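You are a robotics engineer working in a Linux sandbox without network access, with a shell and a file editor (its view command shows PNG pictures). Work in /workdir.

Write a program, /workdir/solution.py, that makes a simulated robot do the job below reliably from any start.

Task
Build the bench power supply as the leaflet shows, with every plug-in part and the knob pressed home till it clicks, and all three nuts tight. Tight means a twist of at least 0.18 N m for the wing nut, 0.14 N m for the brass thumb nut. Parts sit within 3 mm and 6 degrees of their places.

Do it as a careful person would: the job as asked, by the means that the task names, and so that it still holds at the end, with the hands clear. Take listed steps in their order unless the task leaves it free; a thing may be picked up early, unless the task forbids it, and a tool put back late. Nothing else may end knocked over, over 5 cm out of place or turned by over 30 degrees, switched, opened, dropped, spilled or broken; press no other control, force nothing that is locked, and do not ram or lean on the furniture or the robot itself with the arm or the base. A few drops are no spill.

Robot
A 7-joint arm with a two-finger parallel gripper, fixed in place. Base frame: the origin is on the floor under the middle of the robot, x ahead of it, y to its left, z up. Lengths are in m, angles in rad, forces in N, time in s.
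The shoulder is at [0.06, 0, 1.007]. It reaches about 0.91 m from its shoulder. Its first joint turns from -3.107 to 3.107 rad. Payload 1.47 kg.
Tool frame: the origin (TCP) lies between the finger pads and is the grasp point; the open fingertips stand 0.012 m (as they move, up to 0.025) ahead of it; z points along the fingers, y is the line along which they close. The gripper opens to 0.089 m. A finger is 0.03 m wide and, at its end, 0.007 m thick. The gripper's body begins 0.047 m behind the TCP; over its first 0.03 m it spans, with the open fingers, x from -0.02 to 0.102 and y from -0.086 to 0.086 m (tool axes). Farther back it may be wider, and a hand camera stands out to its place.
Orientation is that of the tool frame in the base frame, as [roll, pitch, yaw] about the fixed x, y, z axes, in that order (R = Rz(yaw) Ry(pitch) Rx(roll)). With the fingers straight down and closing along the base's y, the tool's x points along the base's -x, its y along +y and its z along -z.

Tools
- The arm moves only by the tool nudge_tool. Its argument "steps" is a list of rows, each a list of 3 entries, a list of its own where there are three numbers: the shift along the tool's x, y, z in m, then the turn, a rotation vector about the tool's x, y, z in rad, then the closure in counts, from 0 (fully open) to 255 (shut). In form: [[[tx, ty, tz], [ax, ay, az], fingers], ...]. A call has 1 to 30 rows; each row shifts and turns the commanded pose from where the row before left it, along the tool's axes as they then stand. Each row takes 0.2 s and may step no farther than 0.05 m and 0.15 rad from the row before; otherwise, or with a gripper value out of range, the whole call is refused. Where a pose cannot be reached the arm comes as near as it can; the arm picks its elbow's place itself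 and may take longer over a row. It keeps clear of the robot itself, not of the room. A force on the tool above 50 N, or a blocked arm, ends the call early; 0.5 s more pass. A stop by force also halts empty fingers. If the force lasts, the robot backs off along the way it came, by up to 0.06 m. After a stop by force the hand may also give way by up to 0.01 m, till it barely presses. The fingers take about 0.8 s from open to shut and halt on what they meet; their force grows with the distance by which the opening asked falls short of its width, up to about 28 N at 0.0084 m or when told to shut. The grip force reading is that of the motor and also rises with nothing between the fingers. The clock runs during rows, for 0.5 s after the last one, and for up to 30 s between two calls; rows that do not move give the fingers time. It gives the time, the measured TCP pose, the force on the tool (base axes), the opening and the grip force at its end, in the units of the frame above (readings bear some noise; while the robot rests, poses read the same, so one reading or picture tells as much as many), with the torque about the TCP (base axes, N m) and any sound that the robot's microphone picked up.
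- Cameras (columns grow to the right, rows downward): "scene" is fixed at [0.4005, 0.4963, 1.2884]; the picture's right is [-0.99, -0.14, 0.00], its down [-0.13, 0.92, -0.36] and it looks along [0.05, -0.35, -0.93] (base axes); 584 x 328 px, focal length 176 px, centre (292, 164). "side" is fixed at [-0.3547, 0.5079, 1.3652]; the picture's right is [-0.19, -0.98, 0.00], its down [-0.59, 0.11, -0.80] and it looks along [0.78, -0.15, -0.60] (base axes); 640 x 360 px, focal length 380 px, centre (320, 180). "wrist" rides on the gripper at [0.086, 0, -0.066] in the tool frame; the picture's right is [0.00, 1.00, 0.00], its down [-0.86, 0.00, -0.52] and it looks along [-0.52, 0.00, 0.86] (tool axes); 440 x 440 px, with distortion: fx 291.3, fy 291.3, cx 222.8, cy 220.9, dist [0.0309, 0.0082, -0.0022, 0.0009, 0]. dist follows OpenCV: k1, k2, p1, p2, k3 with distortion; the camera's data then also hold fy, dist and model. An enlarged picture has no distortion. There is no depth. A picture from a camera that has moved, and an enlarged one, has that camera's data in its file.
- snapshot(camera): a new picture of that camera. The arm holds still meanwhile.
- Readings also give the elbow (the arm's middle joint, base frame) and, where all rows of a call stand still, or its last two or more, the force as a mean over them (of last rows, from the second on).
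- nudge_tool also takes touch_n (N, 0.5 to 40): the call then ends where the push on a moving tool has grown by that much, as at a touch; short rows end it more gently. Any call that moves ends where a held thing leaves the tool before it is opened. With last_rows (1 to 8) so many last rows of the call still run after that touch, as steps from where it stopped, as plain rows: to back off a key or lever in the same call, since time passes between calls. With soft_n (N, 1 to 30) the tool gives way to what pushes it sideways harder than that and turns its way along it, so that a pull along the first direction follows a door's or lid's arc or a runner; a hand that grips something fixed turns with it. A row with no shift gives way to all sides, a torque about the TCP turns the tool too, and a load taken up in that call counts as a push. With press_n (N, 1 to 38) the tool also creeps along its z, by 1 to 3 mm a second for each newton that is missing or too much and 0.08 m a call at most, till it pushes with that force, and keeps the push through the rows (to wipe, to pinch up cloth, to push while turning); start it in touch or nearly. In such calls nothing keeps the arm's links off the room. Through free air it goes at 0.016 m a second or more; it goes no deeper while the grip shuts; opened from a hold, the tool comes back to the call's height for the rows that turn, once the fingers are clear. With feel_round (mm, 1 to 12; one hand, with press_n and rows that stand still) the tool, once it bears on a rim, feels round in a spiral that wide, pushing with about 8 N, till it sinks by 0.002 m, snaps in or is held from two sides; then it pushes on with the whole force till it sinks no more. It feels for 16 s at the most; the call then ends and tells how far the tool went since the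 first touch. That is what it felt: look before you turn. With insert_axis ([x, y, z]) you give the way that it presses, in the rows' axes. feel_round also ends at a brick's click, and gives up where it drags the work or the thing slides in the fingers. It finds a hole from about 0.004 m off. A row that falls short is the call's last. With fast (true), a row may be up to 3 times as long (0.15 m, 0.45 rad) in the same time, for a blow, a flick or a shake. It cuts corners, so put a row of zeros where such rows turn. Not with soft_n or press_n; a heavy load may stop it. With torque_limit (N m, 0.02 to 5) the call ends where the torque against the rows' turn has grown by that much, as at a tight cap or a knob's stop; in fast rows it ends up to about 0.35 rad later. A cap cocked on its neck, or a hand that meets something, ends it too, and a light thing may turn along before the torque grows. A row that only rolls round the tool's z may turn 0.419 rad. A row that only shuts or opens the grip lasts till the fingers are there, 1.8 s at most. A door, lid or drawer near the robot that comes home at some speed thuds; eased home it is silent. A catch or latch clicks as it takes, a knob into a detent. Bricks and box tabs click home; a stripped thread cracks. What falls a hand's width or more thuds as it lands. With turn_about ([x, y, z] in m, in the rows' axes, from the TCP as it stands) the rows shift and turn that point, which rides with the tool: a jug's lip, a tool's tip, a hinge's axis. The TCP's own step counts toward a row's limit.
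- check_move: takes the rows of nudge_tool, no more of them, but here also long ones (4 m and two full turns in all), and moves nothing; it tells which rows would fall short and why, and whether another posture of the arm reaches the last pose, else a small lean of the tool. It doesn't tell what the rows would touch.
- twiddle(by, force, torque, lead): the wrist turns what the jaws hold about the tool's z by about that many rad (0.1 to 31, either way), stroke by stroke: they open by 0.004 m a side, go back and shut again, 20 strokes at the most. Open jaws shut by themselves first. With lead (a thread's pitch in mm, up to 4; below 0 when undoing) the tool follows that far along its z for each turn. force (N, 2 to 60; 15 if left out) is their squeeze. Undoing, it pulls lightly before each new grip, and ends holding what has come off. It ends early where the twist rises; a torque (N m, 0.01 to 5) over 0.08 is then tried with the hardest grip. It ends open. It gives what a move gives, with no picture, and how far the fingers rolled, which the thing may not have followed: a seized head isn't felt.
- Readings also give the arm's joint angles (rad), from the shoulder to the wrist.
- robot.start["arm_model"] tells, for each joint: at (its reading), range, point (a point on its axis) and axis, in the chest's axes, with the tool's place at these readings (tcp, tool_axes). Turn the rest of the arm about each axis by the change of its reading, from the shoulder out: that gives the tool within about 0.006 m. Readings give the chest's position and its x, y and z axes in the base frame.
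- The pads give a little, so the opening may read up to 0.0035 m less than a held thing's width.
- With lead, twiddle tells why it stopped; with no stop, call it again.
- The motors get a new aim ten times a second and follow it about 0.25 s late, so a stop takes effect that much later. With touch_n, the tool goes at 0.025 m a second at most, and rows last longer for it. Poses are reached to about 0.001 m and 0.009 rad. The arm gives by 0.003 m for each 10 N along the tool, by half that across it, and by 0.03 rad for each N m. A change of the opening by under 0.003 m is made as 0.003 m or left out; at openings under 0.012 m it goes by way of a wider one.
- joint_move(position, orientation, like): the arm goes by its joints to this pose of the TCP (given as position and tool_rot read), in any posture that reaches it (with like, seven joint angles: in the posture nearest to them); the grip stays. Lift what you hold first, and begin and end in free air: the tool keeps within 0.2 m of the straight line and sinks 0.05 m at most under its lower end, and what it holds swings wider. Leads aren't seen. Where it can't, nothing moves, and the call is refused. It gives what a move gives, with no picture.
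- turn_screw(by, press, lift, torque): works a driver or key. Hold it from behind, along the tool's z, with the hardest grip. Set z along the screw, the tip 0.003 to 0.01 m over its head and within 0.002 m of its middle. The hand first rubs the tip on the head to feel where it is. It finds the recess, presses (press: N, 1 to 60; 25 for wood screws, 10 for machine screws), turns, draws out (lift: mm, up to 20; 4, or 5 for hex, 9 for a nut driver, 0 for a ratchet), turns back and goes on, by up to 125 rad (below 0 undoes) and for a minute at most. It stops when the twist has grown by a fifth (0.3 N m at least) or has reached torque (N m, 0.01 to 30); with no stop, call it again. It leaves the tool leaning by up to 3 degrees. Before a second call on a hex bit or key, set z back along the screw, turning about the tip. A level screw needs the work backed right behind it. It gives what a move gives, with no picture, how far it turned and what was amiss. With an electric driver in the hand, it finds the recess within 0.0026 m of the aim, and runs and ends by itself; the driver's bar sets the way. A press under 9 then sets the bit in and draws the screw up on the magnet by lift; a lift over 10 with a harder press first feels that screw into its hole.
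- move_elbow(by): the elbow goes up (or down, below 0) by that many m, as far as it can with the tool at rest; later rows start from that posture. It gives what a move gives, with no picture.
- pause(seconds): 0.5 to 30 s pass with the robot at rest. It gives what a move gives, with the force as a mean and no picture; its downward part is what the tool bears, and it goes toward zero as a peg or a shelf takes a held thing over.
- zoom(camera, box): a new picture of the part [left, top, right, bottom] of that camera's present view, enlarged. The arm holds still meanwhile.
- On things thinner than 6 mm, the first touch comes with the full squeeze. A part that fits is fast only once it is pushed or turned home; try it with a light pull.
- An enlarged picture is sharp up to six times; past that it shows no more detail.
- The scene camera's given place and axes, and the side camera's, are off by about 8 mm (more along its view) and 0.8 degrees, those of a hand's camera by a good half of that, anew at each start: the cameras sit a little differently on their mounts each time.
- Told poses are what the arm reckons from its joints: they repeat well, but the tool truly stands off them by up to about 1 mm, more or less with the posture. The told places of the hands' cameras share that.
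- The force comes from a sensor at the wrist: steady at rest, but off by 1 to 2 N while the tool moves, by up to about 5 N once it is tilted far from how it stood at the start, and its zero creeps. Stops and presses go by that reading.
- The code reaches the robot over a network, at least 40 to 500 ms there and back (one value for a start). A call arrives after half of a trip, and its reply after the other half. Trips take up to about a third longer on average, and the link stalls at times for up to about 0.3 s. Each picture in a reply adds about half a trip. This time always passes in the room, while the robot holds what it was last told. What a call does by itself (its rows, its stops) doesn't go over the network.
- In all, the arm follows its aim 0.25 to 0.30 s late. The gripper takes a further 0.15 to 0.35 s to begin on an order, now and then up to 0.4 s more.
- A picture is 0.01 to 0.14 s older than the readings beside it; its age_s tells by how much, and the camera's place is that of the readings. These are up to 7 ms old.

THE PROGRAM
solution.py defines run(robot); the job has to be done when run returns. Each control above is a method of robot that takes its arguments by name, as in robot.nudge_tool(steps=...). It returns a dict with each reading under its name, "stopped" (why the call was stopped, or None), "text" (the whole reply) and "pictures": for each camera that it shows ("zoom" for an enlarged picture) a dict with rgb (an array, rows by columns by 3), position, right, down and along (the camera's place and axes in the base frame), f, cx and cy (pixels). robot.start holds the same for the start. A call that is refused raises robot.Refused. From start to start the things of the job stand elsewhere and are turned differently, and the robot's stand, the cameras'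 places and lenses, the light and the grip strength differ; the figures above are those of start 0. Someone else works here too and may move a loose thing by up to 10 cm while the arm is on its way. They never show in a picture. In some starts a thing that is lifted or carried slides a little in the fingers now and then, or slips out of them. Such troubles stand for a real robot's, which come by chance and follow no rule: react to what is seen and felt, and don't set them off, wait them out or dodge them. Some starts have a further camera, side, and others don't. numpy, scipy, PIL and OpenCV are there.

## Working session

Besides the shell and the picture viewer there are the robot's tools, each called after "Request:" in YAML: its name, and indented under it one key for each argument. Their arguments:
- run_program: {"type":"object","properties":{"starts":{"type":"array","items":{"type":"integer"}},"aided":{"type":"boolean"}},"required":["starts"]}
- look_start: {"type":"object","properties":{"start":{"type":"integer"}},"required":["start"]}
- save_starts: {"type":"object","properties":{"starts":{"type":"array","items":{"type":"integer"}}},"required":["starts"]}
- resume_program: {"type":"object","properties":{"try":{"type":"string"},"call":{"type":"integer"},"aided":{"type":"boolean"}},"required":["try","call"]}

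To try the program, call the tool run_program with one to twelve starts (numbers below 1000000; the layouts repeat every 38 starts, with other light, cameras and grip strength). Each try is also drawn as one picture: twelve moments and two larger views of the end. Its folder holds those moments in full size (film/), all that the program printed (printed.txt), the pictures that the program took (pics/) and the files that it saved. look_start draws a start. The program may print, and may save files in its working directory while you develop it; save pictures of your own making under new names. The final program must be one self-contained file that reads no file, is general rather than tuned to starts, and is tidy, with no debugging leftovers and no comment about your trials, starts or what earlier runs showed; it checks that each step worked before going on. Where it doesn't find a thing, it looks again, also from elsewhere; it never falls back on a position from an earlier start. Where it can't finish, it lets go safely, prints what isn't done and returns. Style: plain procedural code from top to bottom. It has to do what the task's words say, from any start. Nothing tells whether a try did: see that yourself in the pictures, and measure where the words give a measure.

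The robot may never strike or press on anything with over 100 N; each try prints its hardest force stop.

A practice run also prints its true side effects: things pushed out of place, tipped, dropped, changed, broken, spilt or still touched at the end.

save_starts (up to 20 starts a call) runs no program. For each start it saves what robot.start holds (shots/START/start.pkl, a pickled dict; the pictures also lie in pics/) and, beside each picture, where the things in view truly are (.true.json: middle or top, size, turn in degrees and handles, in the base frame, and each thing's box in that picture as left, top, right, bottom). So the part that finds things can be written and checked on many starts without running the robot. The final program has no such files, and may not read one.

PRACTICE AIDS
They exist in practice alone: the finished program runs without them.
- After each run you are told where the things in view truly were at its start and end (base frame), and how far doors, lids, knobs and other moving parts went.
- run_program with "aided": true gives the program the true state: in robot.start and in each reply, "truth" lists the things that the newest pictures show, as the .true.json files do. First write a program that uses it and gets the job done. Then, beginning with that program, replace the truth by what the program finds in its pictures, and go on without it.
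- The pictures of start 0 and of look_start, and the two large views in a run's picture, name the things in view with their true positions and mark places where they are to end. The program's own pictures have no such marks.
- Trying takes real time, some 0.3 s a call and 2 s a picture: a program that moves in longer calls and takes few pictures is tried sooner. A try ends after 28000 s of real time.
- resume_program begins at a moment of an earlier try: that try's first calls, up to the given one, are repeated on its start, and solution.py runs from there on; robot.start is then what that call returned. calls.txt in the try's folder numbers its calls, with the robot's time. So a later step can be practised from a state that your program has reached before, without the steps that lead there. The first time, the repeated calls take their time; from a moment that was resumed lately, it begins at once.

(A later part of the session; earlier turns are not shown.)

```bash
cd /workdir; cat src/g_plan.py src/h_hand.py
```

```text
# ---------------------------------------------------------------- choosing a move
# A move is one grasp that takes a part from where it is to a goal; risks add up, 0.1 is small.

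STRAIGHT, SLIGHT, STEEP = (0,), (-28, -14, 14, 28), (-60, -52, -45, -37, -30, 30, 37, 45, 52, 60)
SLACKS = np.array([3.5, 1.8])
HOVER = 95.0
DOWN = turn((0, 1, 0), 180)


def spun(shape, pose):
    """The poses, turned about the part's axis, that are as good as this one."""
    step = 15 if shape['spins'] else 360 // shape['symmetry']
    return [pose @ frame(axes=turn(UP, angle)) for angle in range(0, 360, step)]


def rest_of(part):
    """The axis of the part that points up, and the like poses of the part that have it so."""
    shape, pose = part['shape'], part['pose']
    flip = frame(shape['middle'], turn((0, 1, 0), 180)) @ frame(-shape['middle'])
    if shape['reversible'] and pose[2, 2] < 0:
        pose = pose @ flip
    if shape['spins'] and abs(pose[2, 2]) < 0.7:
        pose = pose @ frame(axes=turn(UP, -np.degrees(np.arctan2(pose[2, 0], pose[2, 1]))))
    side = np.abs(pose[2, :3]).argmax()
    up = np.eye(3)[side] * np.sign(pose[2, side])
    if side == 2:
        return up, spun(shape, pose) if shape['symmetry'] == 0 else [pose]
    return up, [pose, pose @ flip] if shape['reversible'] else [pose]


def grasps(shape, up, leans):
    """For each orientation of the hand: the width, tool poses in the part's frame, their risks."""
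    for number, (axis, width, low, high, breadth, *at) in enumerate(shape['grips']):
        closing = np.eye(3)['xyz'.index(axis)]
        centre = np.r_[at or (0, 0), (low + high) / 2]
        extent = np.array([breadth, breadth, (high - low) / 2]) * (1 - closing)
        face = lattice(*[np.linspace(-e, e, 25)[1::2] if e else [0] for e in extent])
        size = 2 * np.linalg.norm(extent)
        for lean in leans if abs(closing @ up) < 0.5 else ():
            ahead = turn(closing, lean) @ -up
            for side in (closing,) if abs(up[2]) and not shape['symmetry'] else (closing, -closing):
                axes = np.array([np.cross(side, ahead), side, ahead]).T
                local, reach = face @ axes, np.abs(ahead) @ extent
                tips = lattice(np.arange(-18, 19, 3), [0], np.arange(-reach, reach + 4, 1 + reach / 20))
                inset = np.minimum(14.5 - np.abs(local[:, 0] - tips[:, :1]), tips[:, 2:] - 1 - local[:, 2])
                hold = size * np.clip(inset / 1.5, 0, 1).mean(1) ** (1 / np.count_nonzero(extent))
                slipping = np.exp(-hold / min(4.5, size / 4))
                risks = slipping + 0.01 * number ** 3 + (2e-4 if lean in STEEP else 1e-3) * tips[:, 0] ** 2
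                places = tips - UP * tip_depth(width)
                behind = ((shape['corners'] - centre) @ ahead).min() - places[:, 2]
                good = (risks < 0.4) & (behind > -42) & (np.abs(slipping - np.roll(slipping, 1)) > 5e-4)
                if good.any():
                    yield width, np.array([frame(centre + axes @ p, axes) for p in places[good]]), risks[good]


def crowding(maps, poses, width, slack):
    """The risk, at each tool pose, that the hand meets something."""
    fingers, shape, poses = finger_points(width, width + 2 * slack), poses.shape[:-2], poses.reshape(-1, 4, 4)
    room = headroom(maps[MARGINS[0]], poses, fingers[fingers[:, 2] > fingers[:, 2].max() - 0.1][::3])
    room[room > 0] = headroom(maps[9.0], poses[room > 0], BODY_POINTS) - 5
    room[room > 0] = headroom(maps[MARGINS[0]], poses[room > 0], fingers)
    free = room > 0
    if free.any():
        room[free] = np.max([np.minimum(m, 2 * headroom(maps[m], poses[free], fingers)) for m in MARGINS], 0)
    return np.where(room > 0.5, np.exp(-np.abs(room) / 0.8) + 0.035 * (SLACKS[0] - slack), np.inf).reshape(shape)


def reachable(job, tool, known):
    """Whether the arm reaches the pose and a place above it; known keeps the answers."""
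    key = (*np.round(tool[:3, :3].ravel() * 20), *np.round(tool[:3, 3] / 25))
    if key not in known:
        known[key] = all(posture(job, raised(tool, h)) is not None for h in (0, HOVER))
    return known[key]


def moves_to(job, part, maps, goals, leans):
    """The moves to any of the goals (pose, risk, drop and purpose of each), the least risky first."""
    shape, (up, starts) = part['shape'], rest_of(part)
    ends = np.array([raised(goal['pose'], goal['drop']) for goal in goals])
    normal = starts[0][:3, :3] @ up
    way_in = [frame(normal * h) for h in ((0, 7, 15, 25) if normal[2] < 0.995 else (0,))]
    hand, options = tool_pose(job)[:3, :3], []
    for width, tools, risks in grasps(shape, up, leans):
        usable = np.flatnonzero(ends[:, 2, :3] @ tools[0][:3, 2] < -0.47)
        if len(usable) == 0:
            continue
        taking = np.array(starts)[:, None] @ tools
        first = np.array([np.max([crowding(maps, way @ taking, width, slack) for way in way_in], 0)
                          for slack in SLACKS])
        open_to = np.flatnonzero(np.isfinite(first).any((0, 1)))
        if len(open_to):
            leaving = ends[usable, None] @ tools[open_to]
            last = np.array([crowding(maps, leaving, width, slack) for slack in SLACKS])
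            blind = headroom(maps[MARGINS[0]], taking[:, None, open_to], SIGHT_POINTS) < 0
            total = first.min(0)[:, None, open_to] + last.min(0) + risks[open_to] + 0.1 * blind
            for i, j in np.argwhere(np.isfinite(total).any(2)):
                k, goal = total[i, j].argmin(), goals[usable[j]]
                tool = taking[i, open_to[k]]
                turning = sum(3 - np.trace(tool[:3, :3].T @ other) for other in (hand, hand, leaving[j, k, :3, :3]))
                tried = sum(np.sum(tool[:3, :3] * axes) > 2.85 for axes in part['failed'])
                options.append(dict(
                    goal, part=part, width=width, normal=normal, tool=tool, end=leaving[j, k],
                    pose=goal['pose'] @ inverse(starts[i]) @ part['pose'],
                    risk=total[i, j, k] + goal['risk'] + 0.002 * turning + 0.06 * (leans == SLIGHT) + 0.1 * tried,
                    gaps=width + 2 * SLACKS[[first[:, i, open_to[k]].argmin(), last[:, j, k].argmin()]]))
    known = {}
    return (move for move in sorted(options, key=lambda m: m['risk'])
            if reachable(job, move['tool'], known) and reachable(job, move['end'], known))


def free_spots(job, part, maps, count=4):
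    """Places on the bare plate, clear of other things and handy for the arm, with their room."""
    heights = maps[MARGINS[0]]
    room = np.minimum(cv2.distanceTransform((heights < 0.5).astype('u1'), cv2.DIST_L2, 5),
                      2 * cv2.distanceTransform((heights > -0.5).astype('u1'), cv2.DIST_L2, 5))
    places = lattice(np.arange(-390, 390, 6), np.arange(-40, 260, 6), [0])
    room = height_at(room, places)
    reach = np.linalg.norm((places - shoulder(job))[:, :2], axis=1)
    worth = (np.minimum(room, 55) - 0.03 * np.linalg.norm(places - middle_of(part), axis=1)
             - 0.2 * np.maximum(np.abs(reach - 500) - 130, 0))
    spots = []
    for _ in range(count):
        best = worth.argmax()
        spots.append((places[best], room[best]))
        worth[np.linalg.norm(places - places[best], axis=1) < 70] = -np.inf
    return spots


def resting_goals(job, part, maps, rests, purpose, risk):
    """Goals on the bare plate, with the part turned by one of the rests."""
    shape, goals = part['shape'], []
    for rest in rests:
        points = (shape['corners'] - shape['middle']) @ rest.T
        radius, height = np.linalg.norm(points[:, :2], axis=1).max(), np.ptp(points[:, 2])
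        drops = (0.0, 3.0, 5.5) if height < 0.9 * 2 * radius else (0.0,)
        for place, room in free_spots(job, part, maps):
            outward = np.degrees(np.arctan2(*(place - shoulder(job))[1::-1]))
            goals += [dict(pose=frame(place - UP * points[:, 2].min(), turn(UP, outward + yaw) @ rest)
                           @ frame(-shape['middle']), drop=drop, purpose=purpose, name=(*place, yaw),
                           risk=risk + 0.01 * drop + np.exp((radius + 4 - room) / 5))
                      for yaw in range(0, 360, 45) for drop in drops if room > radius + 4]
    return goals


def holder_goals(part, maps):
    """Goals in the part's holders, where these are free."""
    shape = part['shape']
    return [dict(pose=pose, drop=drop, purpose='hold', risk=0.12 + 0.012 * drop)
            for x, y in shape['holders'] for pose in spun(shape, frame((x, y, 8))) for drop in (0.0, 2.0)
            if headroom(maps[3.0], pose, shape['body']) > -0.5]


def onward_goals(job, part, maps):
    """Goals that bring the part nearer to being mounted, each lot with the hand's leans for it."""
    shape, up = part['shape'], rest_of(part)[0]
    drops, lift = ((0.0,), part['entry']) if part['fixing'] == 'screw' else ((0.0, 2.0, 4.0), 0)
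    seats = [dict(pose=raised(pose, lift), drop=drop, purpose='mount', risk=0.012 * drop + 0.1 * (up[2] < 0.5))
             for pose in spun(shape, job['board'] @ part['seat']) for drop in drops]
    if up[2] > 0.5:
        return [(seats, STRAIGHT), (seats if part['fixing'] != 'screw' else [], SLIGHT)]
    if up[2] < -0.5:
        return [(resting_goals(job, part, maps, resting_turns(shape)[2:4], 'turn', 0.0), STEEP)]
    if shape['holders']:
        return [(seats + holder_goals(part, maps), STEEP)]
    return [(resting_goals(job, part, maps, [np.eye(3)], 'turn', 0.0), STEEP)]


def least_risky(job, part, maps, lots):
    best = dict(risk=np.inf)
    for goals, leans in lots:
        if goals and best['risk'] > 0.17:
            best = min(best, next(moves_to(job, part, maps, goals, leans), best), key=lambda m: m['risk'])
    return best


def onward_move(job, part, maps):
    return least_risky(job, part, maps, onward_goals(job, part, maps))


def shifting_move(job, part, maps, tried=()):
    """The best move that puts the part on a free spot with the same side up."""
    goals = resting_goals(job, part, maps, [swing(rest_of(part)[0] + 1e-9, UP)], 'shift', 0.1)
    goals = [goal for goal in goals if goal['name'] not in tried]
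    return least_risky(job, part, maps, [(goals, STRAIGHT), (goals, SLIGHT)])


def dragging_move(job, part, maps):
    """A move that drags the part by its top, with the shut fingertips, to where it has more room."""
    points = apply(part['pose'], part['shape']['hull'])
    heights, foot = maps[MARGINS[0]], height_at(job['ground'], middle_of(part))
    room = cv2.distanceTransform((np.abs(heights - foot) < 0.5).astype('u1'), cv2.DIST_L2, 5)
    top = points[points[:, 2] > points[:, 2].max() - 1].mean(0) + UP * tip_depth(0)
    ways = [np.linspace(0, turn(UP, angle) @ (20, 0, 0), 6) for angle in range(0, 360, 20)]
    gains = [np.minimum(height_at(room, points + way[-1]), 20).mean()
             - np.minimum(height_at(room, points), 20).mean() for way in ways]
    for i in np.argsort(gains)[::-1]:
        clear = headroom(heights, [frame(shift) for shift in ways[i][1:]], points).min() > -1.5
        for yaw in range(0, 360, 30) if clear and gains[i] > 2 else ():
            tools = np.array([frame(top + shift, turn(UP, yaw) @ DOWN) for shift in ways[i]])
            if crowding(maps, raised(tools, -1.0), 0.0, 0.5).max() < 0.5 and reachable(job, tools[0], {}):
                return dict(part=part, purpose='drag', risk=0.6, tool=tools[0], end=tools[-1], normal=UP, width=0.0,
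                            gaps=(0.0, 0.0), drop=0.0, pose=shifted(part['pose'], ways[i][-1]))
    return dict(risk=np.inf)


def choose_move(job, part):
    """The next move for a part: onward, else to a better spot, else one that clears its way, else a drag."""
    maps = height_maps(job, part)
    best, tried = onward_move(job, part, maps), []
    while best['risk'] > 0.35 and len(tried) < 6:
        move = shifting_move(job, part, maps, tried)
        if move['risk'] >= best['risk']:
            break
        tried.append(move['name'])
        after = onward_move(job, dict(part, pose=move['pose']), maps)['risk']
        best = min(best, dict(move, risk=move['risk'] + max(after - 0.15, 0)), key=lambda m: m['risk'])
    neighbours = sorted((p for p in others(job, part) if p['pose'] is not None and not p['placed']),
                        key=lambda p: np.linalg.norm(middle_of(p) - middle_of(part)) - p['shape']['radius'])
    for other in neighbours[:3]:
        move = shifting_move(job, other, height_maps(job, other)) if best['risk'] > 0.5 else best
        if move['risk'] < best['risk']:
            trial = dict(job, parts=[dict(p, pose=move['pose']) if p is other else p for p in job['parts']])
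            maps = height_maps(trial, part)
            after = min(onward_move(trial, part, maps)['risk'], shifting_move(trial, part, maps)['risk'] + 0.1)
            best = min(best, dict(move, risk=move['risk'] + after), key=lambda m: m['risk'])
    if best['risk'] > 0.6:
        best = min(best, dragging_move(job, part, height_maps(job, part)), key=lambda m: m['risk'])
    if not np.isfinite(best['risk']):
        lose(part, middle_of(part))
        raise Setback('there is no room to take hold of it')
    return best


# ---------------------------------------------------------------- taking and putting down

def creep(job, pose, back, heights, touch=4.0):
    """Closes in on a pose by stages, from the side of back, until the tool touches something.
    Gives how far short of the pose the tool stands, and whether it touched."""
    for height in heights:
        goal = shifted(pose, back * height)
        for _ in range(2):
            before = tool_pose(job)
            stride = np.clip(np.linalg.norm((goal - before)[:3, 3]) / 5, 1.0, 4.0)
            stopped = nudge(job, rows_through(job, [goal], stride), touch_n=touch)
            debug('  creep', height, np.round((tool_pose(job) - goal)[:3, 3], 2), np.round(np.degrees(rotation_vector(tool_pose(job)[:3, :3] @ goal[:3, :3].T)), 2), job['reply']['ft_force'], stopped and stopped[:25])
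            if not stopped or height == heights[-1]:
                break
        if stopped:
            break
        mend_aim(job)
    return float((tool_pose(job) - pose)[:3, 3] @ back), bool(stopped)


def look_closely(job, move):
    """Finds the part anew on the way down to it."""
    part = move['part']
    middle, radius = middle_of(part), part['shape']['radius']
    job['gap'] = move['gaps'][0]
    above = shifted(move['tool'], 25 * move['normal'])
    part['failed'].append(move['tool'][:3, :3])
    go(job, raised(above, HOVER - 25), height_maps(job))
    views = [look(job, middle, radius + 40)]
    travel(job, raised(above, 22))
    views.append(look(job, middle, radius + 12))
    found = find_part(job, part, views, middle[:2] - 35, middle[:2] + 35)
    debug_found('close', job, part, found, views)
    if not convincing(job, part, found, max(0.5, 0.59 - 0.03 * part['misses'])):
        part['misses'] += 1
        lose(part, middle)
        raise Setback(f'the {part["name"]} is not where it was seen')
    part['failed'].pop()
    note_pose(job, part, found['pose'])


def approach(job, part):
    """Brings the hand over the part, or over one in its way; gives the move."""
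    move = choose_move(job, part)
    for _ in range(3):
        debug_move(move)
        look_closely(job, move)
        planned, move = move, choose_move(job, part)
        change = inverse(planned['tool']) @ move['tool']
        if move['part'] is planned['part'] and np.linalg.norm(change[:3, 3]) < 25 and np.trace(change[:3, :3]) > 2.8:
            debug_move(move)
            return move
    before = move['part']['pose']
    look_closely(job, move)
    drift = apply(move['part']['pose'] @ inverse(before), middle_of(move['part'])) - middle_of(move['part'])
    if np.linalg.norm(drift) > 2:
        raise Setback(f'the views of the {move["part"]["name"]} do not agree')
    return move


def drag(job, move):
    """Draws a part away from what hems it in, with a light push on its top."""
    part = move['part']
    travel(job, raised(move['tool'], 10))
    short, touched = creep(job, move['tool'], UP, (5, -3), 2.5)
    if touched and short < 3:
        way = job['aim'][:3, :3].T @ (move['end'] - move['tool'])[:3, 3]
        nudge(job, [[(way / 10000).tolist(), [0, 0, 0], counts(0.0)]] * 10, press_n=3)
        part['pose'] = move['pose']
    debug('  dragged', short, touched)
    travel(job, raised(job['aim'], 20), stride=8.0)


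def pose_in_hand(shape, before, tool, view, margin):
    """How a held shape sits between the pads, the share of its edges that agree, and whether it has
    slid. One picture tells little of its distance and pitch, so a slide has to be the better
    account of it by the margin."""
    middle = apply(before, shape['middle'])
    sight = unit(middle - LENS[:3, 3])

    def change(pose, start):
        moved_by = inverse(tool) @ pose @ inverse(start)
        return apply(moved_by, middle) - middle, rotation_vector(moved_by)

    def fitted(start, reaches, firmness):
        def between_pads(pose):
            shift, spin = change(pose, start)
            return np.r_[firmness * shift @ sight, 0.5 * shift[1], spin * (100, 15 * firmness, 100)]

        pose = fit_edges(shape, tool @ start, [view], reaches, belief=between_pads)
        return pose, edge_share(shape, pose, [view])

    def oddness(shift, spin):
        return np.linalg.norm(shift * (0.01, 0.02, 0.005), axis=-1) + 0.15 * spin

    def worth(fit):
        shift, spin = change(fit[0], before)
        return fit[1] - oddness(shift, np.linalg.norm(spin))

    kept, share = max((fitted(before, (reach, 0.6, 0.5, 0.4), 40) for reach in (0.7, 1.5)), key=worth)
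    if share < 0.96 - margin:
        slides = lattice(np.arange(-36, 37) * 0.35, np.arange(-2, 3) * 0.35, np.arange(-4, 5) * 2.5)
        slides = slides @ np.array([np.cross((0, 1, 0), sight), (0, 1, 0), sight])
        pitches = np.arange(-30, 31, 2.0)
        turned = [frame(middle, turn((0, 1, 0), pitch)) @ frame(-middle) @ before for pitch in pitches]
        scores = scan_edges(shape, tool @ turned, slides @ tool[:3, :3].T, view)
        scores = scores / max(scores.max(), 1e-6) - oddness(slides, np.radians(np.abs(pitches))[:, None])
        starts = [before]
        for _ in range(6):
            i, j = np.unravel_index(scores.argmax(), scores.shape)
            starts.append(shifted(turned[i], slides[j]))
            scores[np.ix_(np.abs(pitches - pitches[i]) < 3, np.linalg.norm(slides - slides[j], axis=1) < 1.5)] = -9
        slid = max((fitted(start, (0.8, 0.6, 0.5, 0.4), 0.7) for start in starts), key=worth)
        if worth(slid) > worth((kept, share)) + margin:
            return inverse(tool) @ slid[0], slid[1], True
    return inverse(tool) @ kept, share, False


def check_hold(job, margin=0.08):
    """Measures how the held part sits between the pads, in case it has slid. Gives the view, or
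    None if other things hide most of the part."""
    part, before = job['held'], job['in_hand']
    shape, pose = part['shape'], tool_pose(job) @ before
    middle = apply(pose, shape['middle'])
    view = look(job, middle, shape['radius'] + 14)
    in_the_open = len(outline(shape, pose, view, view['screens'])[0])
    view['screens'] += near(FURNITURE + solids_of(others(job)), (middle + view['camera'][:3, 3]) / 2, 60)
    if len(outline(shape, pose, view, view['screens'])[0]) <= 0.4 * in_the_open:
        debug('  hidden in hand')
        return None
    in_hand, edges, slid = pose_in_hand(job['likeness'], before, tool_pose(job), view, margin)
    debug_found('SLID' if slid else 'held' if margin < 0.1 else 'ref', job, part, dict(pose=tool_pose(job) @ in_hand, edges=edges, colour=0, flat=True), [view], tool_pose(job) @ before, tool_pose(job))
    if edges < 0.45:
        raise Setback(f'the {part["name"]} does not sit in the fingers as it should')
    job.update(in_hand=in_hand, slid=job['slid'] or slid)
    return view


def grip(job, move):
    """Goes down round the part and shuts the fingers; notes how the part looks between them."""
    part, normal, width = move['part'], move['normal'], move['width']
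    tool, pose = move['tool'], part['pose']
    low_wing = part['name'] == 'wing nut' and abs(pose[2, 2]) < 0.7
    top = (apply(pose, part['shape']['corners']) @ normal).max()
    depth = top - (apply(tool, finger_points(width, move['gaps'][0])) @ normal).min()
    job['gap'] = move['gaps'][0]
    travel(job, shifted(tool, normal * (depth + 12)))
    short, touched = creep(job, tool, normal, (depth + 4, 3, -6 if low_wing else 0), 3.0)
    if short > 3:
        raise Setback(f'a finger met something {short:.0f} mm short of the grasp')
    if touched and not low_wing:
        travel(job, shifted(job['aim'], normal))
    gap = set_gap(job, width - part['shape']['squeeze'])
    debug('  grip', width, gap, job['reply']['grip_force'], job['reply']['ft_force'], 'short', round(short, 2), touched)
    if not max(width - 4.5, width / 2) < gap < width + 2.5:
        raise Setback(f'the fingers closed to {gap:.0f} mm instead of {width:.0f} mm')
    job.update(held=part, move=move, likeness=part['shape'], slid=False, in_hand=inverse(tool_pose(job)) @ pose)
    job['in_hand'][1, 3] = (inverse(tool) @ pose)[1, 3]
    view = check_hold(job, 0.22)
    if view:
        job['likeness'] = as_seen(part['shape'], tool_pose(job) @ job['in_hand'], view)


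def take(job, move):
    """Grips the part and lifts it clear. If that fails it is left where it is, to be sought anew."""
    part = move['part']
    middle = middle_of(part)
    try:
        grip(job, move)
        if creep(job, shifted(job['aim'], move['normal'] * 14), -move['normal'], (0,), 10.0)[0] > 5:
            raise Setback(f'the {part["name"]} does not come away')
    except Setback:
        part['failed'].append(move['tool'][:3, :3])
        lose(part, middle)
        job['held'] = None
        set_gap(job, max(move['gaps'][0], job['reply']['finger_gap'] * 1000 + 3))
        raise


def end_of(job, move):
    """The tool's pose that brings the held part, as it now sits, to the goal of the move, and
    how far above that pose the hand has to stop."""
    end, maps = move['pose'] @ inverse(job['in_hand']), height_maps(job)
    for drop in move['drop'] + np.arange(5.0):
        if np.isfinite(crowding(maps, raised(end, drop + 0.7), move['width'], SLACKS[-1])):
            if posture(job, end, 0.0) is not None:
                return end, drop
    raise Setback(f'the {move["part"]["name"]} has slid too far in the fingers')


def release(job, gap):
    """Opens the fingers and lifts them clear of the part."""
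    part = job['held']
    part['pose'], job['held'] = tool_pose(job) @ job['in_hand'], None
    set_gap(job, gap)
    top = apply(part['pose'], part['shape']['corners'])[:, 2].max()
    rise = top + 8 - apply(tool_pose(job), finger_points(gap, gap))[:, 2].min()
    travel(job, raised(job['aim'], max(rise, 8)), stride=8.0)


def lay_down(job, move, end):
    """Lowers the held part till it stands on the plate, and lets go of it."""
    part = move['part']
    short, touched = creep(job, end, UP, (5, -6 if job['slid'] else -3))
    debug('  down', round(short, 2), touched)
    if short > (8 if job['slid'] else 4):
        job['felt'].append(rod(60, (0, 45), 'any', at=apply(end @ job['in_hand'], part['shape']['middle'])[:2]))
        raise Setback(f'the {part["name"]} met something {short:.0f} mm above the plate')
    release(job, move['gaps'][1])
    note_pose(job, part, part['pose'])


def set_down(job, move):
    """Stands or lays the held part on the plate."""
    go(job, raised(move['end'], 18), height_maps(job))
    check_hold(job)
    lay_down(job, move, raised(*end_of(job, move)))


def put_aside(job):
    """Lays the held part on a free spot the way it was taken up, to take it anew."""
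    part, move, maps = job['held'], job['move'], height_maps(job)
    goals = holder_goals(part, maps) if in_holder(part['pose']) else []
    goals += resting_goals(job, part, maps, [part['pose'][:3, :3]], 'shift', 0.3)
    ends = np.array([raised(goal['pose'], goal['drop']) for goal in goals]).reshape(-1, 4, 4) @ inverse(job['in_hand'])
    risks = (np.minimum(crowding(maps, ends, move['width'], SLACKS[0]), 1) + [goal['risk'] for goal in goals]
             - 0.01 * np.sum(ends[:, :3, :3] * tool_pose(job)[:3, :3], (1, 2)))
    for i in np.argsort(risks):
        if reachable(job, ends[i], {}):
            aside = dict(move, **goals[i], end=ends[i], gaps=[move['width'] + 2 * SLACKS[0]] * 2)
            if aside['purpose'] == 'hold':
                return put_in_holder(job, aside)
            go(job, raised(ends[i], 18), maps)
            return lay_down(job, aside, ends[i])
    raise Setback('there is no free spot to put it on')
```

```bash
cd /workdir; cat src/i_mount.py src/j_job.py src/z_main.py src/z_dev.py src/y_debug.py
```

```text
# ---------------------------------------------------------------- fitting the parts

# For each nut: the width gripped, the opening that clears it, the twist that it needs and the
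# twist that it is given (N m), and the angle of the steps that draw it up.
NUTS = {'wing nut': (3.0, 42.0, 0.18, 0.29, 0.1), 'thumb nut': (19.8, 25.5, 0.14, 0.21, 0.3)}


def follow_plate(job, shape, pose):
    """How a fixed shape is seen to lie from here, against where it is thought to be. The plate
    creeps under pushes, so the bench frame takes up half of what is seen."""
    view, middle, screens = look(job), tool_pose(job)[:3, 3], solids_of(others(job))
    if job['held']:
        screens += moved(job['held']['shape']['solids'], tool_pose(job) @ job['in_hand'])

    def belief(other):
        error = other @ inverse(pose)
        return np.r_[(apply(error, middle) - middle) * 0.5, rotation_vector(error) * (1000, 1000, 100)]

    shifts = lattice(*[np.arange(-12, 13) * 0.5] * 2, [0])
    scores = scan_edges(shape, [pose], shifts, view, screens)[0]
    starts = (pose, shifted(pose, shifts[scores.argmax()]))
    fits = [fit_edges(shape, start, [view], (1.5, 1.0, 0.8, 0.7), screens, belief) for start in starts]
    confirmed, length, found = max(((*edge_support(shape, fit, [view], screens), fit) for fit in fits),
                                   key=lambda rated: rated[0])
    error = found @ inverse(pose)
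    debug('  local', np.round(apply(error, middle) - middle, 2), np.round(np.degrees(rotation_vector(error)), 2), round(confirmed), round(length))
    debug_shot('local', view, shape, found, screens)
    if confirmed < max(40, 0.45 * length):
        return frame()
    half = frame(middle, turn(UP, np.degrees(rotation_vector(error)[2]) / 2)) @ frame(-middle)
    half = shifted(half, (apply(error, middle) - middle) * (0.5, 0.5, 0))
    move_frame(job, half)
    return inverse(half) @ error


def press(job, force, rows=6, **options):
    """Pushes down and eases off again. Under load the arm skids outward; it is aimed against that."""
    inward = unit((shoulder(job) - tool_pose(job)[:3, 3]) * [1, 1, 0])
    way = (job['aim'][:3, :3].T @ unit(0.2 * inward * (force > 12) - UP)).tolist()
    nudge(job, still(job, rows), press_n=force, insert_axis=way, **options)
    debug_rep(job, 'press %s %s' % (force, options))
    nudge(job, still(job, 5), press_n=2, insert_axis=way)
    debug_rep(job, 'ease')


def lower_in(job, move, entry, slack):
    """Lowers the held part to within slack of the goal of the move; it meets its stud, socket or
    holder at entry above that goal. Where it stands on the rim it is felt in, or aimed anew."""
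    part, holding = move['part'], move['purpose'] == 'hold'
    first = entry - (0 if holding else part['shape']['corners'][:, 2].min())
    for attempt in range(3):
        go(job, raised(move['pose'] @ inverse(job['in_hand']), first + 12), height_maps(job))
        check_hold(job)
        end, drop = end_of(job, move)
        end = follow_plate(job, *((job['holders'], frame()) if holding else (job['sockets'], job['board']))) @ end
        travel(job, raised(end, first + 8))
        short, _ = creep(job, end, UP, (first + 4, max(entry + 2, drop + 3), drop or -2.5))
        depth = max(slack, drop + min(slack, 2.5))
        if depth < short < entry + 0.5:
            short, _ = creep(job, end, UP, (drop or -2.5,), 8.0)
        if depth < short < entry + 3.5:
            press(job, 9, feel_round=2.0 + attempt)
        *aside, short = (tool_pose(job) - end)[:3, 3]
        debug('  in', attempt, round(short, 2), 'drop', drop, np.round(aside, 2))
        if short <= depth and np.linalg.norm(aside) < 5:
            return
        creep(job, raised(job['aim'], max(first + 4 - short, 3)), -UP, (0,), 12.0)
        if job['slid'] and attempt:
            break
    raise Setback(f'the {part["name"]} does not go into its place')


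def put_in_holder(job, move):
    lower_in(job, move, 6.0, 1.8)
    release(job, move['gaps'][1])
    move['part']['pose'][2, 3] = move['pose'][2, 3]


def mount(job, move):
    """Brings the held part onto its stud or into its socket; a plug is pressed home at once."""
    part, clicks = move['part'], job['clicks']
    if part['fixing'] == 'screw':
        lower_in(job, dict(move, pose=raised(move['pose'], -2.5)), 2.5, 1.7)
    else:
        lower_in(job, move, part['entry'], part['shape']['slack'] if part['fixing'] == 'plug' else 2.5)
    plan = {'orange relay': [(12, {}), (17, {})], 'white relay': [(23, dict(soft_n=3))], 'yellow fuse': [(12, {}), (17, {})], 'red fuse': [(23, dict(soft_n=3))]}.get(part['name'], [])
    for force, options in plan + [(23, {}), (23, dict(feel_round=2.0))]:
        if part['fixing'] == 'plug' and move['drop'] == 0 and job['clicks'] == clicks:
            press(job, force, **options)
    release(job, move['gaps'][1])
    part.update(placed=True, done=part['fixing'] == 'plug' and job['clicks'] > clicks)
    part['pose'] = seated_pose(job, part, part['pose'], part['fixing'] == 'screw')


def seated_pose(job, part, pose, keep_height=False):
    """The part's pose on its seat that is nearest to this pose."""
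    seat = job['board'] @ part['seat']
    if keep_height:
        seat[2, 3] = pose[2, 3]
    if part['shape']['spins'] and part['shape']['symmetry']:
        return seat @ frame(axes=turn(UP, np.degrees(np.arctan2(pose[1, 0], pose[0, 0]))))
    return max(spun(part['shape'], seat), key=lambda like: like[:3, 0] @ pose[:3, 0])


def stand_over(job, part, height, gap, yaws):
    """Brings the fingers, pointing down and this far apart, over the part's axis, turned to it by
    one of the yaws; gives the tool's pose with their tips at the height on the part."""
    maps, job['gap'] = height_maps(job, part), gap
    tools = np.array([part['pose'] @ frame(UP * (height + tip_depth(gap)), turn(UP, yaw) @ DOWN) for yaw in yaws])
    risks = np.minimum(crowding(maps, tools, gap, 1.0), 1) - 0.02 * tools[:, :3, 0] @ tool_pose(job)[:3, 0]
    for tool in tools[np.argsort(risks)]:
        if posture(job, tool) is not None:
            go(job, raised(tool, part['shape']['corners'][:, 2].max() - height + 10), height_maps(job))
            return follow_plate(job, job['sockets'], job['board']) @ tool
    raise Setback(f'the {part["name"]} is out of reach')


def push_home(job, part):
    """Presses a plug that stands in its socket with the shut fingertips, till it clicks."""
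    clicks = job['clicks']
    tool = stand_over(job, part, part['shape']['corners'][:, 2].max(), 0.0, (0, 90, 180, 270))
    if not creep(job, tool, UP, (6, -3))[1]:
        raise Setback(f'the {part["name"]} is not felt in its socket')
    for force in (26, 36):
        if job['clicks'] == clicks:
            press(job, force)
    high = (tool_pose(job) - tool)[2, 3]
    debug('  pushed', round(high, 2), job['clicks'] - clicks)
    travel(job, raised(tool, 15), stride=8.0)
    if job['clicks'] == clicks and not -1.2 < high < 0.7:
        part.update(pose=raised(part['pose'], high), placed=False)
        raise Setback(f'the {part["name"]} did not click; it stands {high:.1f} mm high')


def roll(job, angle, lift=0.0, **options):
    count = int(abs(angle) / 0.4) + 1
    row = [[0, 0, -lift / count / 1000], [0, 0, angle / count], counts(job['gap'])]
    return nudge(job, [row] * count, **options)


def grip_nut(job, part):
    """Shuts the fingers on the nut; gives the twist that was read with nothing in them."""
    width, idle = NUTS[part['name']][0], job['reply']['wrist_torque'][2]
    gap = set_gap(job, 0.0)
    if not max(width - 4.5, 1) < gap < width + 3:
        raise Setback(f'the fingers closed to {gap:.0f} mm on the {part["name"]}')
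    return idle


def tighten(job, part):
    """Runs a nut down its stud, a turn to a stroke, and then draws it up by small steps. The fingers
    follow the wings down; a thumb nut is always taken from just above the panel."""
    width, clear, needed, wanted, step = NUTS[part['name']]
    winged, rise = part['shape']['symmetry'] > 0, (part['pose'] - job['board'] @ part['seat'])[2, 3]
    tool = stand_over(job, part, 10 if winged else 3.5 - rise, clear, range(0, 360, 180 if winged else 30))
    tool = raised(tool, tip_depth(width) - tip_depth(clear))
    if creep(job, tool, UP, (4, 0), 3.0)[0] > 3:
        raise Setback(f'a finger met something at the {part["name"]}')
    idle, twists, turned = [grip_nut(job, part)], [0.0] * 3, 0.0
    in_hand = inverse(tool_pose(job)) @ part['pose']
    while sorted(twists)[-2] < wanted and turned < 75 and len(twists) < 30:
        room = job['reply']["joints allow a turn about the tool's z of"][0] - 0.25
        if room < 0.4:
            set_gap(job, clear)
            roll(job, -2 * np.pi, 0.0 if winged else (tool - job['aim'])[2, 3])
            idle.append(grip_nut(job, part))
        elif max(twists[-4:]) > 0.05:
            roll(job, step)
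            twists.append(job['reply']['wrist_torque'][2] - np.mean(idle))
        else:
            turned += room
            if roll(job, room, press_n=2, torque_limit=0.11):
                twists.append(0.11)
        debug_rep(job, 'turn %.1f' % turned)
        part['pose'] = seated_pose(job, part, tool_pose(job) @ in_hand, True)
    set_gap(job, clear)
    travel(job, raised(tool_pose(job), 25), stride=8.0)
    reached = sorted(twists)[-2]
    debug('  twists', np.array(twists), np.array(idle), round(reached, 3))
    if reached < needed + 0.04:
        raise Setback(f'the {part["name"]} took a twist of only {reached:.2f} N m')
    part['pose'] = seated_pose(job, part, part['pose'])


def seen_on_seat(job, part, views):
    """What merit() makes of the part on its stud or in its socket, if the views show it there."""
    shape, screens = part['shape'], moved(SOCKETS, job['board']) + solids_of(others(job, part))
    if not views:
        return None
    seats = spun(shape, job['board'] @ part['seat'])[:12 if shape['spins'] and shape['symmetry'] else 1]
    seats = seats if part['pose'] is None else [seated_pose(job, part, part['pose'])]
    rises = lattice([0], [0], np.arange(-1.5, part['entry'], 0.4))
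    scores = sum(scan_edges(shape, seats, rises, view, near(screens, seats[0][:3, 3], 60)) for view in views)
    i, j = np.unravel_index((scores * (1 - 0.01 * rises[:, 2])).argmax(), scores.shape)
    start = shifted(seats[i], rises[j])

    def guided(pose):
        return np.r_[(pose - start)[:3, 3] * (2, 2, 0.5), level(pose) / 30]

    pose = fit_edges(shape, start, views, (1.2, 0.8, 0.6), screens, guided)
    expect_others(job, part, views)
    found = merit(shape, pose, views, screens)
    debug_found('seat', job, part, found, views, start)
    debug('  rise', round(pose[2, 3] - seats[0][2, 3], 2))
    return found if found['edges'] > (0.5 if found['colour'] > -0.3 else 0.63) else None


def confirm(job, part):
    """Checks by eye that the part lies on its seat, from more sides if there is doubt."""
    seat = job['board'] @ part['seat']
    middle, radius = apply(seat, part['shape']['middle']), part['shape']['radius']
    views = []
    for bearing in (None, 90, -90):
        if bearing is None:
            travel(job, raised(job['aim'], 25))
        else:
            go_to_see(job, middle, 150 + radius, bearing, 35, height_maps(job))
        views.append(look(job, middle, radius + 12))
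        found = seen_on_seat(job, part, views)
        if found and abs(found['pose'][2, 3] - seat[2, 3]) < 2:
            return
    if not found:
        raise Setback(f'the {part["name"]} is not seen on its seat')
    part.update(pose=found['pose'], placed=part['fixing'] == 'screw')
    raise Setback(f'the {part["name"]} stands {part["pose"][2, 3] - seat[2, 3]:.0f} mm above its seat')


# ---------------------------------------------------------------- the job

PATIENCE = 8


def review(job, views):
    """Finds the loose parts in the views anew, as any of them may have been moved."""
    for part in job['parts']:
        shown = [] if part['pose'] is None or part['placed'] else seeing(views, middle_of(part))
        if len(shown) > 1:
            expect_others(job, part, shown)
            found = rate(job, part, part['pose'], shown, False)
            if not convincing(job, part, found, 0.55):
                found = find_part(job, part, views, middle_of(part)[:2] - 120, middle_of(part)[:2] + 120)
                debug_found('review', job, part, found, views)
                if convincing(job, part, found, 0.55):
                    note_pose(job, part, found['pose'])
    job['felt'] = []


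def search(job, part):
    """Looks for a part round the place where it was last, then all over the desk from more sides."""
    last, seat = part['last'], part['seat'][:3, 3]
    bearings = np.roll([(-90, 90), (0, 180), (-135, 45), (-45, 135)], -part['searches'], 0)
    part.update(searches=part['searches'] + 1, sought=True)
    nearby = [np.clip(last * (1, 1, 0), (-330, 40, 0), (380, 170, 0))]
    for number, (zones, sides) in enumerate(zip([nearby, ZONES, ZONES, ZONES], bearings)):
        views = [view for middle in zones for view in survey_views(job, middle, sides)]
        on_seat = np.linalg.norm((last - seat)[:2]) < 30 and seen_on_seat(job, part, seeing(views, seat))
        finds = [find_part(job, part, views, *bounds) for bounds in ((last[:2] - 50, last[:2] + 50), DESK)]
        for f in finds: debug_found('search', job, part, f, views)
        finds = [found for found in finds if convincing(job, part, found, 0.58 - 0.045 * number)]
        found = max(finds, key=lambda found: found['total'], default=None)
        if on_seat and (not found or on_seat['total'] > 0.8 * found['total']):
            part.update(pose=on_seat['pose'], placed=True)
        elif found:
            note_pose(job, part, found['pose'])
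        if part['pose'] is not None:
            return review(job, views)
    raise Setback(f'the {part["name"]} is nowhere to be seen')


def rise_clear(job):
    """Lifts the hand straight up, gently at first, till nothing is near it."""
    job['aim'] = tool_pose(job)
    lift = 15 - headroom(height_maps(job)[9.0], job['aim'], hand_points(job))
    if lift > 0 and creep(job, raised(job['aim'], min(lift, 90)), -UP, (0,), 12.0)[1]:
        raise Setback('the hand is held back')


def let_go(job):
    """After a setback: puts down what is held and gets the open hand clear."""
    part = job['held']
    if part:
        try:
            rise_clear(job)
            put_aside(job)
        except Setback as setback:
            debug('SETBACK in let_go', setback)
            if job['held']:
                job['held'] = None
                lose(part, apply(tool_pose(job) @ job['in_hand'], part['shape']['middle']))
    gap = job['reply']['finger_gap'] * 1000
    if job['gap'] < max(gap - 1, 1):
        set_gap(job, gap + 6)
    rise_clear(job)


def next_step(job, part):
    """Does the next thing that the part needs. Any part that is lost is sought first."""
    lost = [p for p in job['parts'] if p['pose'] is None and (p is part or not p['sought'])]
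    if lost:
        search(job, lost[0])
    elif not part['placed']:
        move = approach(job, part)
        if move['purpose'] == 'drag':
            return drag(job, move)
        take(job, move)
        {'mount': mount, 'hold': put_in_holder}.get(move['purpose'], set_down)(job, move)
    else:
        try:
            for step in {'plug': [push_home], 'screw': [tighten, confirm], 'slide': [confirm]}[part['fixing']]:
                step(job, part)
        except Setback:
            if part['placed']:
                lose(part, middle_of(part))
            raise
        part['done'] = True


def fit(job, part):
    """Takes a part through all its steps, and starts anew from what is seen after each setback."""
    setbacks, upset, job['floor'] = 0, False, floor_of(job)
    for _ in range(30):
        try:
            if upset:
                let_go(job)
            next_step(job, part)
            upset = False
        except Setback as setback:
            debug('SETBACK', part['name'], setback); debug_save(job, 'setback')
            print(f'{part["name"]}: {setback}')
            setbacks, upset = setbacks + 1, True
        if part['done']:
            debug_save(job, part['name'])
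            return
        if setbacks == PATIENCE:
            break
    raise Setback(f'the {part["name"]} could not be fitted')


def finish(job):
    """Lets go, lifts the hand well clear and tells what is not done."""
    try:
        let_go(job)
        travel(job, raised(job['aim'], 60))
    except Setback as setback:
        print(f'While drawing back: {setback}')
    missing = [part['name'] for part in job['parts'] if not part['done']]
    print('Not done: ' + ', '.join(missing) if missing else 'The power supply is built.')


def run(robot):
    robot = Counted(robot)
    job = debug_load(robot, STATE) if STATE else new_job(robot)
    try:
        if not STATE:
            find_bench(job)
            calibrate(job)
            survey(job)
            debug_save(job, 'survey')
        for part in job['parts']:
            if not part['done']:
                fit(job, part)
    except Setback as setback:
        print(f'Stopped: {setback}')
    finish(job)
    debug_save(job, 'end')


def run(robot):
    import traceback
    robot = Counted(robot)
    job = debug_load(robot, STATE) if STATE else new_job(robot)
    try:
        if not STATE:
            find_bench(job)
            calibrate(job)
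            survey(job)
            debug_save(job, 'survey')
        skipped = 0
        for number, part in enumerate(job['parts']):
            if not part['done'] and number in WANTED and skipped < 2 and time.time() - T0 < LIMIT:
                try:
                    fit(job, part)
                except Setback as setback:
                    print(f'Skipped: {setback}')
                    skipped += 1
                    let_go(job)
    except Setback as setback:
        print(f'Stopped: {setback}')
    except Exception:
        debug('CRASH', traceback.format_exc()); print('CRASH')
    finish(job)
    debug_save(job, 'end')
PATIENCE, LIMIT, WANTED = 4, 3000, range(8, 20)


import pickle, time, zlib, base64
LOGF, SHOTS, CALLS = [], [], [0]
np.set_printoptions(suppress=True, precision=2, linewidth=200)
def debug(*a):
    if not LOGF: LOGF.append(open('log.txt', 'w'))
    print('%4d' % CALLS[0], *a, file=LOGF[0], flush=True)
def slim(v):
    return {k: x for k, x in v.items() if k in ('rgb', 'f', 'told', 'camera', 'centre', 'screens', 'range')}
class Counted:
    def __init__(self, robot): self.r = robot; self.start = robot.start; self.Refused = robot.Refused
    def __getattr__(self, name):
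        def call(**k):
            CALLS[0] += 1
            r = getattr(self.r, name)(**k)
            with open('calls_full.txt', 'a') as f: print(CALLS[0], name, {a: (b if a != 'steps' else len(b)) for a, b in k.items()}, '\n   ', ' | '.join(r['text'].split('\n')), file=f)
            return r
        return call
def debug_lean(t):
    return '%d%s' % (degrees_between(t[:3, 2], -UP), 'h' if t[2, 0] > 0.05 else 'l' if t[2, 0] < -0.05 else '')
def debug_move(m):
    debug(' move', m['part']['name'], m['purpose'], '%.2f' % m['risk'], debug_lean(m['tool']), debug_lean(m['end']), 'w', m['width'], 'drop', m['drop'], m['gaps'], 'tcp in part', apply(inverse(m['part']['pose']), m['tool'][:3, 3]), 'to', m['pose'][:3, 3])
def debug_rep(job, tag):
    r = job['reply']; t = tool_pose(job)
    debug('  ', tag, (t @ job['in_hand'] if job['held'] else t)[:3, 3], 'aim', (job['aim'] - t)[:3, 3], r['ft_force'], r['wrist_torque'], r['finger_gap'], [l[:60] for l in r['text'].split('\n')[10:] if not l.startswith(('chest', 'joint', 'elbow'))])
def debug_shot(tag, view, shape, pose, screens=(), whole=True):
    size = 220
    c, d = project(view, apply(pose, shape['middle'])); h = shape['radius'] * 1.3 * view['f'] / d
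    if whole: c, h = np.array([220, 220]), 220
    k = size / 2 / h; M = np.array([[k, 0, size / 2 - k * c[0]], [0, k, size / 2 - k * c[1]]])
    im = cv2.warpAffine(np.ascontiguousarray(view['rgb'][..., ::-1]), M, (size, size), flags=cv2.INTER_CUBIC)
    pts = outline(shape, pose, view, [*screens, *view['screens']])[1]
    for p in project(view, apply(pose, pts))[0] * k + M[:, 2]:
        cv2.circle(im, tuple(np.round(p).astype(int).tolist()), 0, (255, 0, 255) if shape.get('colour') not in ('purple', 'red', 'rubber') else (0, 255, 0), -1)
    t = '%d %s' % (CALLS[0], tag); cv2.putText(im, t, (2, 11), 0, 0.4, (0, 0, 0), 2); cv2.putText(im, t, (2, 11), 0, 0.4, (0, 255, 255), 1)
    SHOTS.append(1); cv2.imwrite('s%03d_%s.jpg' % (len(SHOTS), tag.split()[0].split('*')[0]), im, [1, 92])
def debug_found(tag, job, part, found, views, before=None, axes=None):
    if found is None: return debug(' ', tag, part['name'], 'NONE')
    pose = found['pose']; before = part['pose'] if before is None else before; m = apply(pose, part['shape']['middle'])
    A = np.eye(3) if axes is None else axes[:3, :3]
    change = '' if before is None else ((m - apply(before, part['shape']['middle'])) @ A, np.degrees(rotation_vector(pose[:3, :3] @ before[:3, :3].T)) @ A)
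    debug(' ', tag, part['name'], 'c%.2f e%.2f' % (found['colour'], found['edges']), '' if found['flat'] else 'LEAN', m, 'up', pose[2, :3], *change)
    vs = sorted(seeing(views, m), key=lambda v: -v['f'] / v['range'] if tag != 'survey' else np.abs(project(v, m)[0] - 220).max())
    if vs: debug_shot('%s %.2f %.2f' % (tag, found['colour'], found['edges']), vs[0], part['shape'], pose, whole=False)
    if tag not in ('survey', 'review') and (found['edges'] < 0.7 or KEEP): pickle.dump(dict(views=[slim(v) for v in views], state=debug_state(job), index=[p is part for p in job['parts']].index(True), found=found, before=before, tool=tool_pose(job)), open('v%04d_%s.pkl' % (CALLS[0], tag.split('*')[0]), 'wb'))
def debug_state(job):
    s = {k: v for k, v in job.items() if k not in ('robot', 'move', 'parts', 'held', 'sockets', 'holders', 'ground', 'skyline', 'floor', 'lens', 'reply', 'likeness')}
    s['likeness_edges'] = job['likeness']['edges'] if job['held'] else None
    s['lens'] = dict({k: v for k, v in job['lens'].items() if k in ('f', 'cx', 'cy')}, rgb=np.zeros((440, 1), 'u1'))
    s['reply'] = {k: v for k, v in job['reply'].items() if k != 'pictures'}
    s['parts'] = [{k: p[k] for k in p if k not in ('shape', 'seat', 'entry', 'fixing')} for p in job['parts']]
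    s['held'] = next((i for i, p in enumerate(job['parts']) if p is job['held']), None)
    s['move'] = job.get('move') and dict(job['move'], part=None)
    return s
T0 = time.time()
def debug_save(job, tag=''):
    debug('CHECKPOINT', tag, 'clock %.0f cpu %.0f real %.0f mem %d' % (job['reply']['clock'], time.process_time(), time.time() - T0, __import__('resource').getrusage(0).ru_maxrss // 1024)); pickle.dump(debug_state(job), open('c%04d.pkl' % CALLS[0], 'wb'))
def debug_load(robot, s):
    if isinstance(s, str): s = pickle.loads(zlib.decompress(base64.b64decode(s)))
    ground = draw_heights(np.full(MAP_SIZE, DESK_TOP, 'f4'), GROUND + FURNITURE)
    job = dict(s, robot=robot, parts=make_parts(), sockets=make_shape(SOCKETS, 2.5, 3000), holders=make_shape(HOLDERS, 2.0, 1500), ground=ground, skyline=widen(ground, 45))
    for p, q in zip(job['parts'], s['parts']): p.update(q)
    job['held'] = None if s['held'] is None else job['parts'][s['held']]; job['floor'] = floor_of(job); job.setdefault('tool', told_pose(job['reply'])); job.setdefault('felt', []); job.setdefault('clicks', 0)
    if job.get('move'): job['move']['part'] = job['held']
    if job['held']: job['likeness'] = dict(job['held']['shape'], edges=s['likeness_edges']) if 'likeness_edges' in s else job['held']['shape']
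    return job
STATE = None
KEEP = False
```

```bash
cd /workdir/tmp; ls ../runs | tail -30; cat lg.sh; cat ins.py; cat sh.py; grep -n "purple" ../runs/026_start6/log.txt | cut -c1-220
```

```text
021_start1
022_start1
023_start1
024_start0
024_start2
024_start4
025_start0
025_start1
025_start10
025_start11
025_start2
025_start3
025_start4
025_start5
025_start6
025_start7
025_start8
025_start9
026_start0
026_start1
026_start10
026_start12
026_start13
026_start2
026_start3
026_start4
026_start6
026_start7
026_start8
026_start9
#!/bin/bash
# lg.sh RUN FROM TO [exclude-regex] [width]
awk -v a=$2 -v b=$3 '$1>=a && $1<=b' /workdir/runs/$1/log.txt | grep -v -E "${4:-creep|review}" | sed -E 's/\[ +/[/g; s/ +\]/]/g; s/ +/ /g; s/tcp in part/@/; s/\. /. /g' | cut -c1-${5:-150}
import sys,re,glob
# ins.py RUNPREFIX [part filter]: one line per insertion attempt
def nums(s): return [float(x) for x in re.findall(r'-?\d+\.?\d*(?:e-?\d+)?',s)]
rows=[]
for f in sorted(glob.glob(f'/workdir/runs/{sys.argv[1]}*/log.txt')):
    st=f.split('start')[1].split('/')[0]; cur=None
    for l in open(f):
        w=l.split()
        if len(w)<2: continue
        if w[1]=='move':
            m=re.search(r'move (.*) (mount|hold|turn|shift) \S+ (\S+) (\S+) w (\S+) drop (\S+)',l); name,purpose,lean,wd,drop=m[1],m[2],m[4],m[5],m[6]
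        elif w[1] in('held','SLID'): held=w[1][0]; ev=''
        elif w[1]=='local': loc=nums(l[l.index('['):])[:2]; ev=''
        elif w[1]=='creep' and 'stopped' in l and 'ev' in dir():
            v=nums(l[l.index('creep')+5:]); ev+=' T%.1f(%.1f,%.1f)'%(v[0]+v[3],v[1],v[2])
        elif w[1]=='press':
            v=nums(l[l.index('}')+1:]); ev+=' P%s z%.1f tz%.2f%s'%(w[2],v[2],v[11],' SNAP' if 'snap' in l else '')
            if w[2]!='9' and rows: rows[-1][1]+=ev[ev.rindex(' P'):]
        elif w[1]=='in':
            rows.append([name,'%s/%s %s %s w%s d%s L%s %s loc(%.1f,%.1f)%s =>%s'%(st,w[0],name[:6],purpose[0],wd,drop[0],lean,held,*loc,ev,w[3])])
for n,r in sorted(rows,key=lambda r:r[0].split()[-1]):
    if len(sys.argv)<3 or re.search(sys.argv[2],r) or re.search(sys.argv[2],n): print(r)
import sys,glob,cv2,numpy as np
# sh.py RUN [tagfilter] [from] [to] : contact sheet of the debug shots
run=sorted(glob.glob('/workdir/runs/'+sys.argv[1]+'*'))[0]; tags=sys.argv[2].split(',') if len(sys.argv)>2 else ['']
fs=[f for f in sorted(glob.glob(run+'/s*.jpg')) if any(t in f.split('/')[-1] for t in tags)]
fs=fs[int(sys.argv[3]) if len(sys.argv)>3 else 0:int(sys.argv[4]) if len(sys.argv)>4 else None]
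ims=[cv2.imread(f) for f in fs]; n=min(8,len(ims)); o=np.zeros((220*((len(ims)+n-1)//n),220*n,3),'u1')
for k,i in enumerate(ims): o[k//n*220:k//n*220+220,k%n*220:k%n*220+220]=i
cv2.imwrite('/workdir/tmp/t.png',o)
16:  46   survey purple relay c0.76 e0.75  [187.01 216.61  22.41] up [-0. -0.  1.]
142: 230  move purple relay mount 0.01 0 0 w 28 drop 0.0 [35. 35.] tcp in part [ 0.    0.   38.46] to [ 63.54 158.48  19.99]
143: 236   close purple relay c0.74 e0.94 LEAN [186.33 217.46  22.41] up [0.01 0.   1.  ] [-0.69  0.85  0.01] [ 0.03 -0.8   0.49]
144: 236  move purple relay mount 0.01 0 0 w 28 drop 0.0 [35. 35.] tcp in part [-0.    0.   38.46] to [ 63.54 158.48  19.99]
149: 242   ref purple relay c0.00 e0.85  [186.02 217.47  22.35] up [0.01 0.   1.  ] [-0.28 -0.16 -0.26] [-0.01  0.   -0.  ]
151: 244 SETBACK purple relay the purple relay does not come away
154: 257   search purple relay c0.64 e0.71 LEAN [186.63 217.82  22.39] up [ 0.   -0.01  1.  ]
155: 257   search purple relay c0.78 e0.78  [186.47 217.26  22.31] up [-0.  0.  1.]
156: 257   review purple relay c0.78 e0.78  [186.46 217.25  22.31] up [-0. -0.  1.] [-0.   -0.01  0.  ] [-0.  0.  0.]
157: 257  move purple relay mount 0.01 0 0 w 28 drop 0.0 [35. 35.] tcp in part [ 0.    0.   38.46] to [ 63.54 158.48  19.99]
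158: 261   close purple relay c0.88 e0.89  [186.82 217.25  22.41] up [-0. -0.  1.] [ 0.36 -0.    0.1 ] [0.   0.   0.18]
159: 261  move purple relay mount 0.01 0 0 w 28 drop 0.0 [35. 35.] tcp in part [ 0.    0.   38.46] to [ 63.54 158.48  19.99]
164: 267   ref purple relay c0.00 e0.86  [186.82 217.33  22.5 ] up [-0.  0.  1.] [-0.2   0.06 -0.19] [-0.03 -0.    0.02]
166: 269 SETBACK purple relay the purple relay does not come away
169: 282   search purple relay c0.72 e0.60 LEAN [186.48 218.35  22.74] up [0.03 0.03 1.  ]
170: 282   search purple relay c0.64 e0.48  [184.94 216.55  28.4 ] up [0. 0. 1.]
171: 282   review purple relay c0.72 e0.60  [186.48 218.32  22.75] up [0.03 0.03 1.  ] [ 0.   -0.03  0.15] [ 0.   -0.    0.01]
172: 282  move purple relay mount 0.07 2 0 w 21 drop 2.0 [28. 28.] tcp in part [-0.    0.   51.59] to [ 63.54 158.48  19.99]
173: 286   close purple relay c0.75 e0.79  [186.96 217.33  22.56] up [0.03 0.03 1.  ] [ 0.47 -0.99 -0.04] [-0.    0.    0.34]
174: 286  move purple relay mount 0.07 2 0 w 21 drop 2.0 [28. 28.] tcp in part [-0.    0.   51.59] to [ 63.54 158.48  19.99]
179: 292   ref purple relay c0.00 e0.76  [186.27 217.14  22.42] up [0.03 0.03 1.  ] [-0.24 -0.2  -0.2 ] [ 0.02 -0.   -0.01]
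181: 294 SETBACK purple relay the purple relay does not come away
183: 306   search purple relay c0.74 e0.86  [186.81 217.18  21.93] up [-0. -0.  1.]
184: 306   search purple relay c0.74 e0.86  [186.81 217.18  21.94] up [-0. -0.  1.]
185: 306   review purple relay c0.74 e0.86  [186.81 217.18  21.94] up [-0. -0.  1.] [-0.   -0.   -0.46] [ 0.  0. -0.]
186: 306  move purple relay mount 0.11 0 0 w 28 drop 0.0 [35. 35.] tcp in part [ 0.   -0.   38.46] to [ 63.54 158.48  19.99]
187: 310   close purple relay c0.87 e0.79  [186.93 217.17  22.36] up [0. 0. 1.] [ 0.12 -0.01 -0.04] [-0.   -0.01 -0.53]
188: 310  move purple relay mount 0.11 0 0 w 28 drop 0.0 [35. 35.] tcp in part [ 0.    0.   38.46] to [ 63.54 158.48  19.99]
193: 316   ref purple relay c0.00 e0.82  [187.1  217.19  22.3 ] up [0. 0. 1.] [ 0.08 -0.04  0.07] [-0.01  0.    0.01]
195: 318 SETBACK purple relay the purple relay does not come away
198: 331   search purple relay c0.75 e0.79  [186.79 217.67  22.39] up [0. 0. 1.]
199: 331   search purple relay c0.75 e0.79  [186.79 217.67  22.39] up [0. 0. 1.]
```

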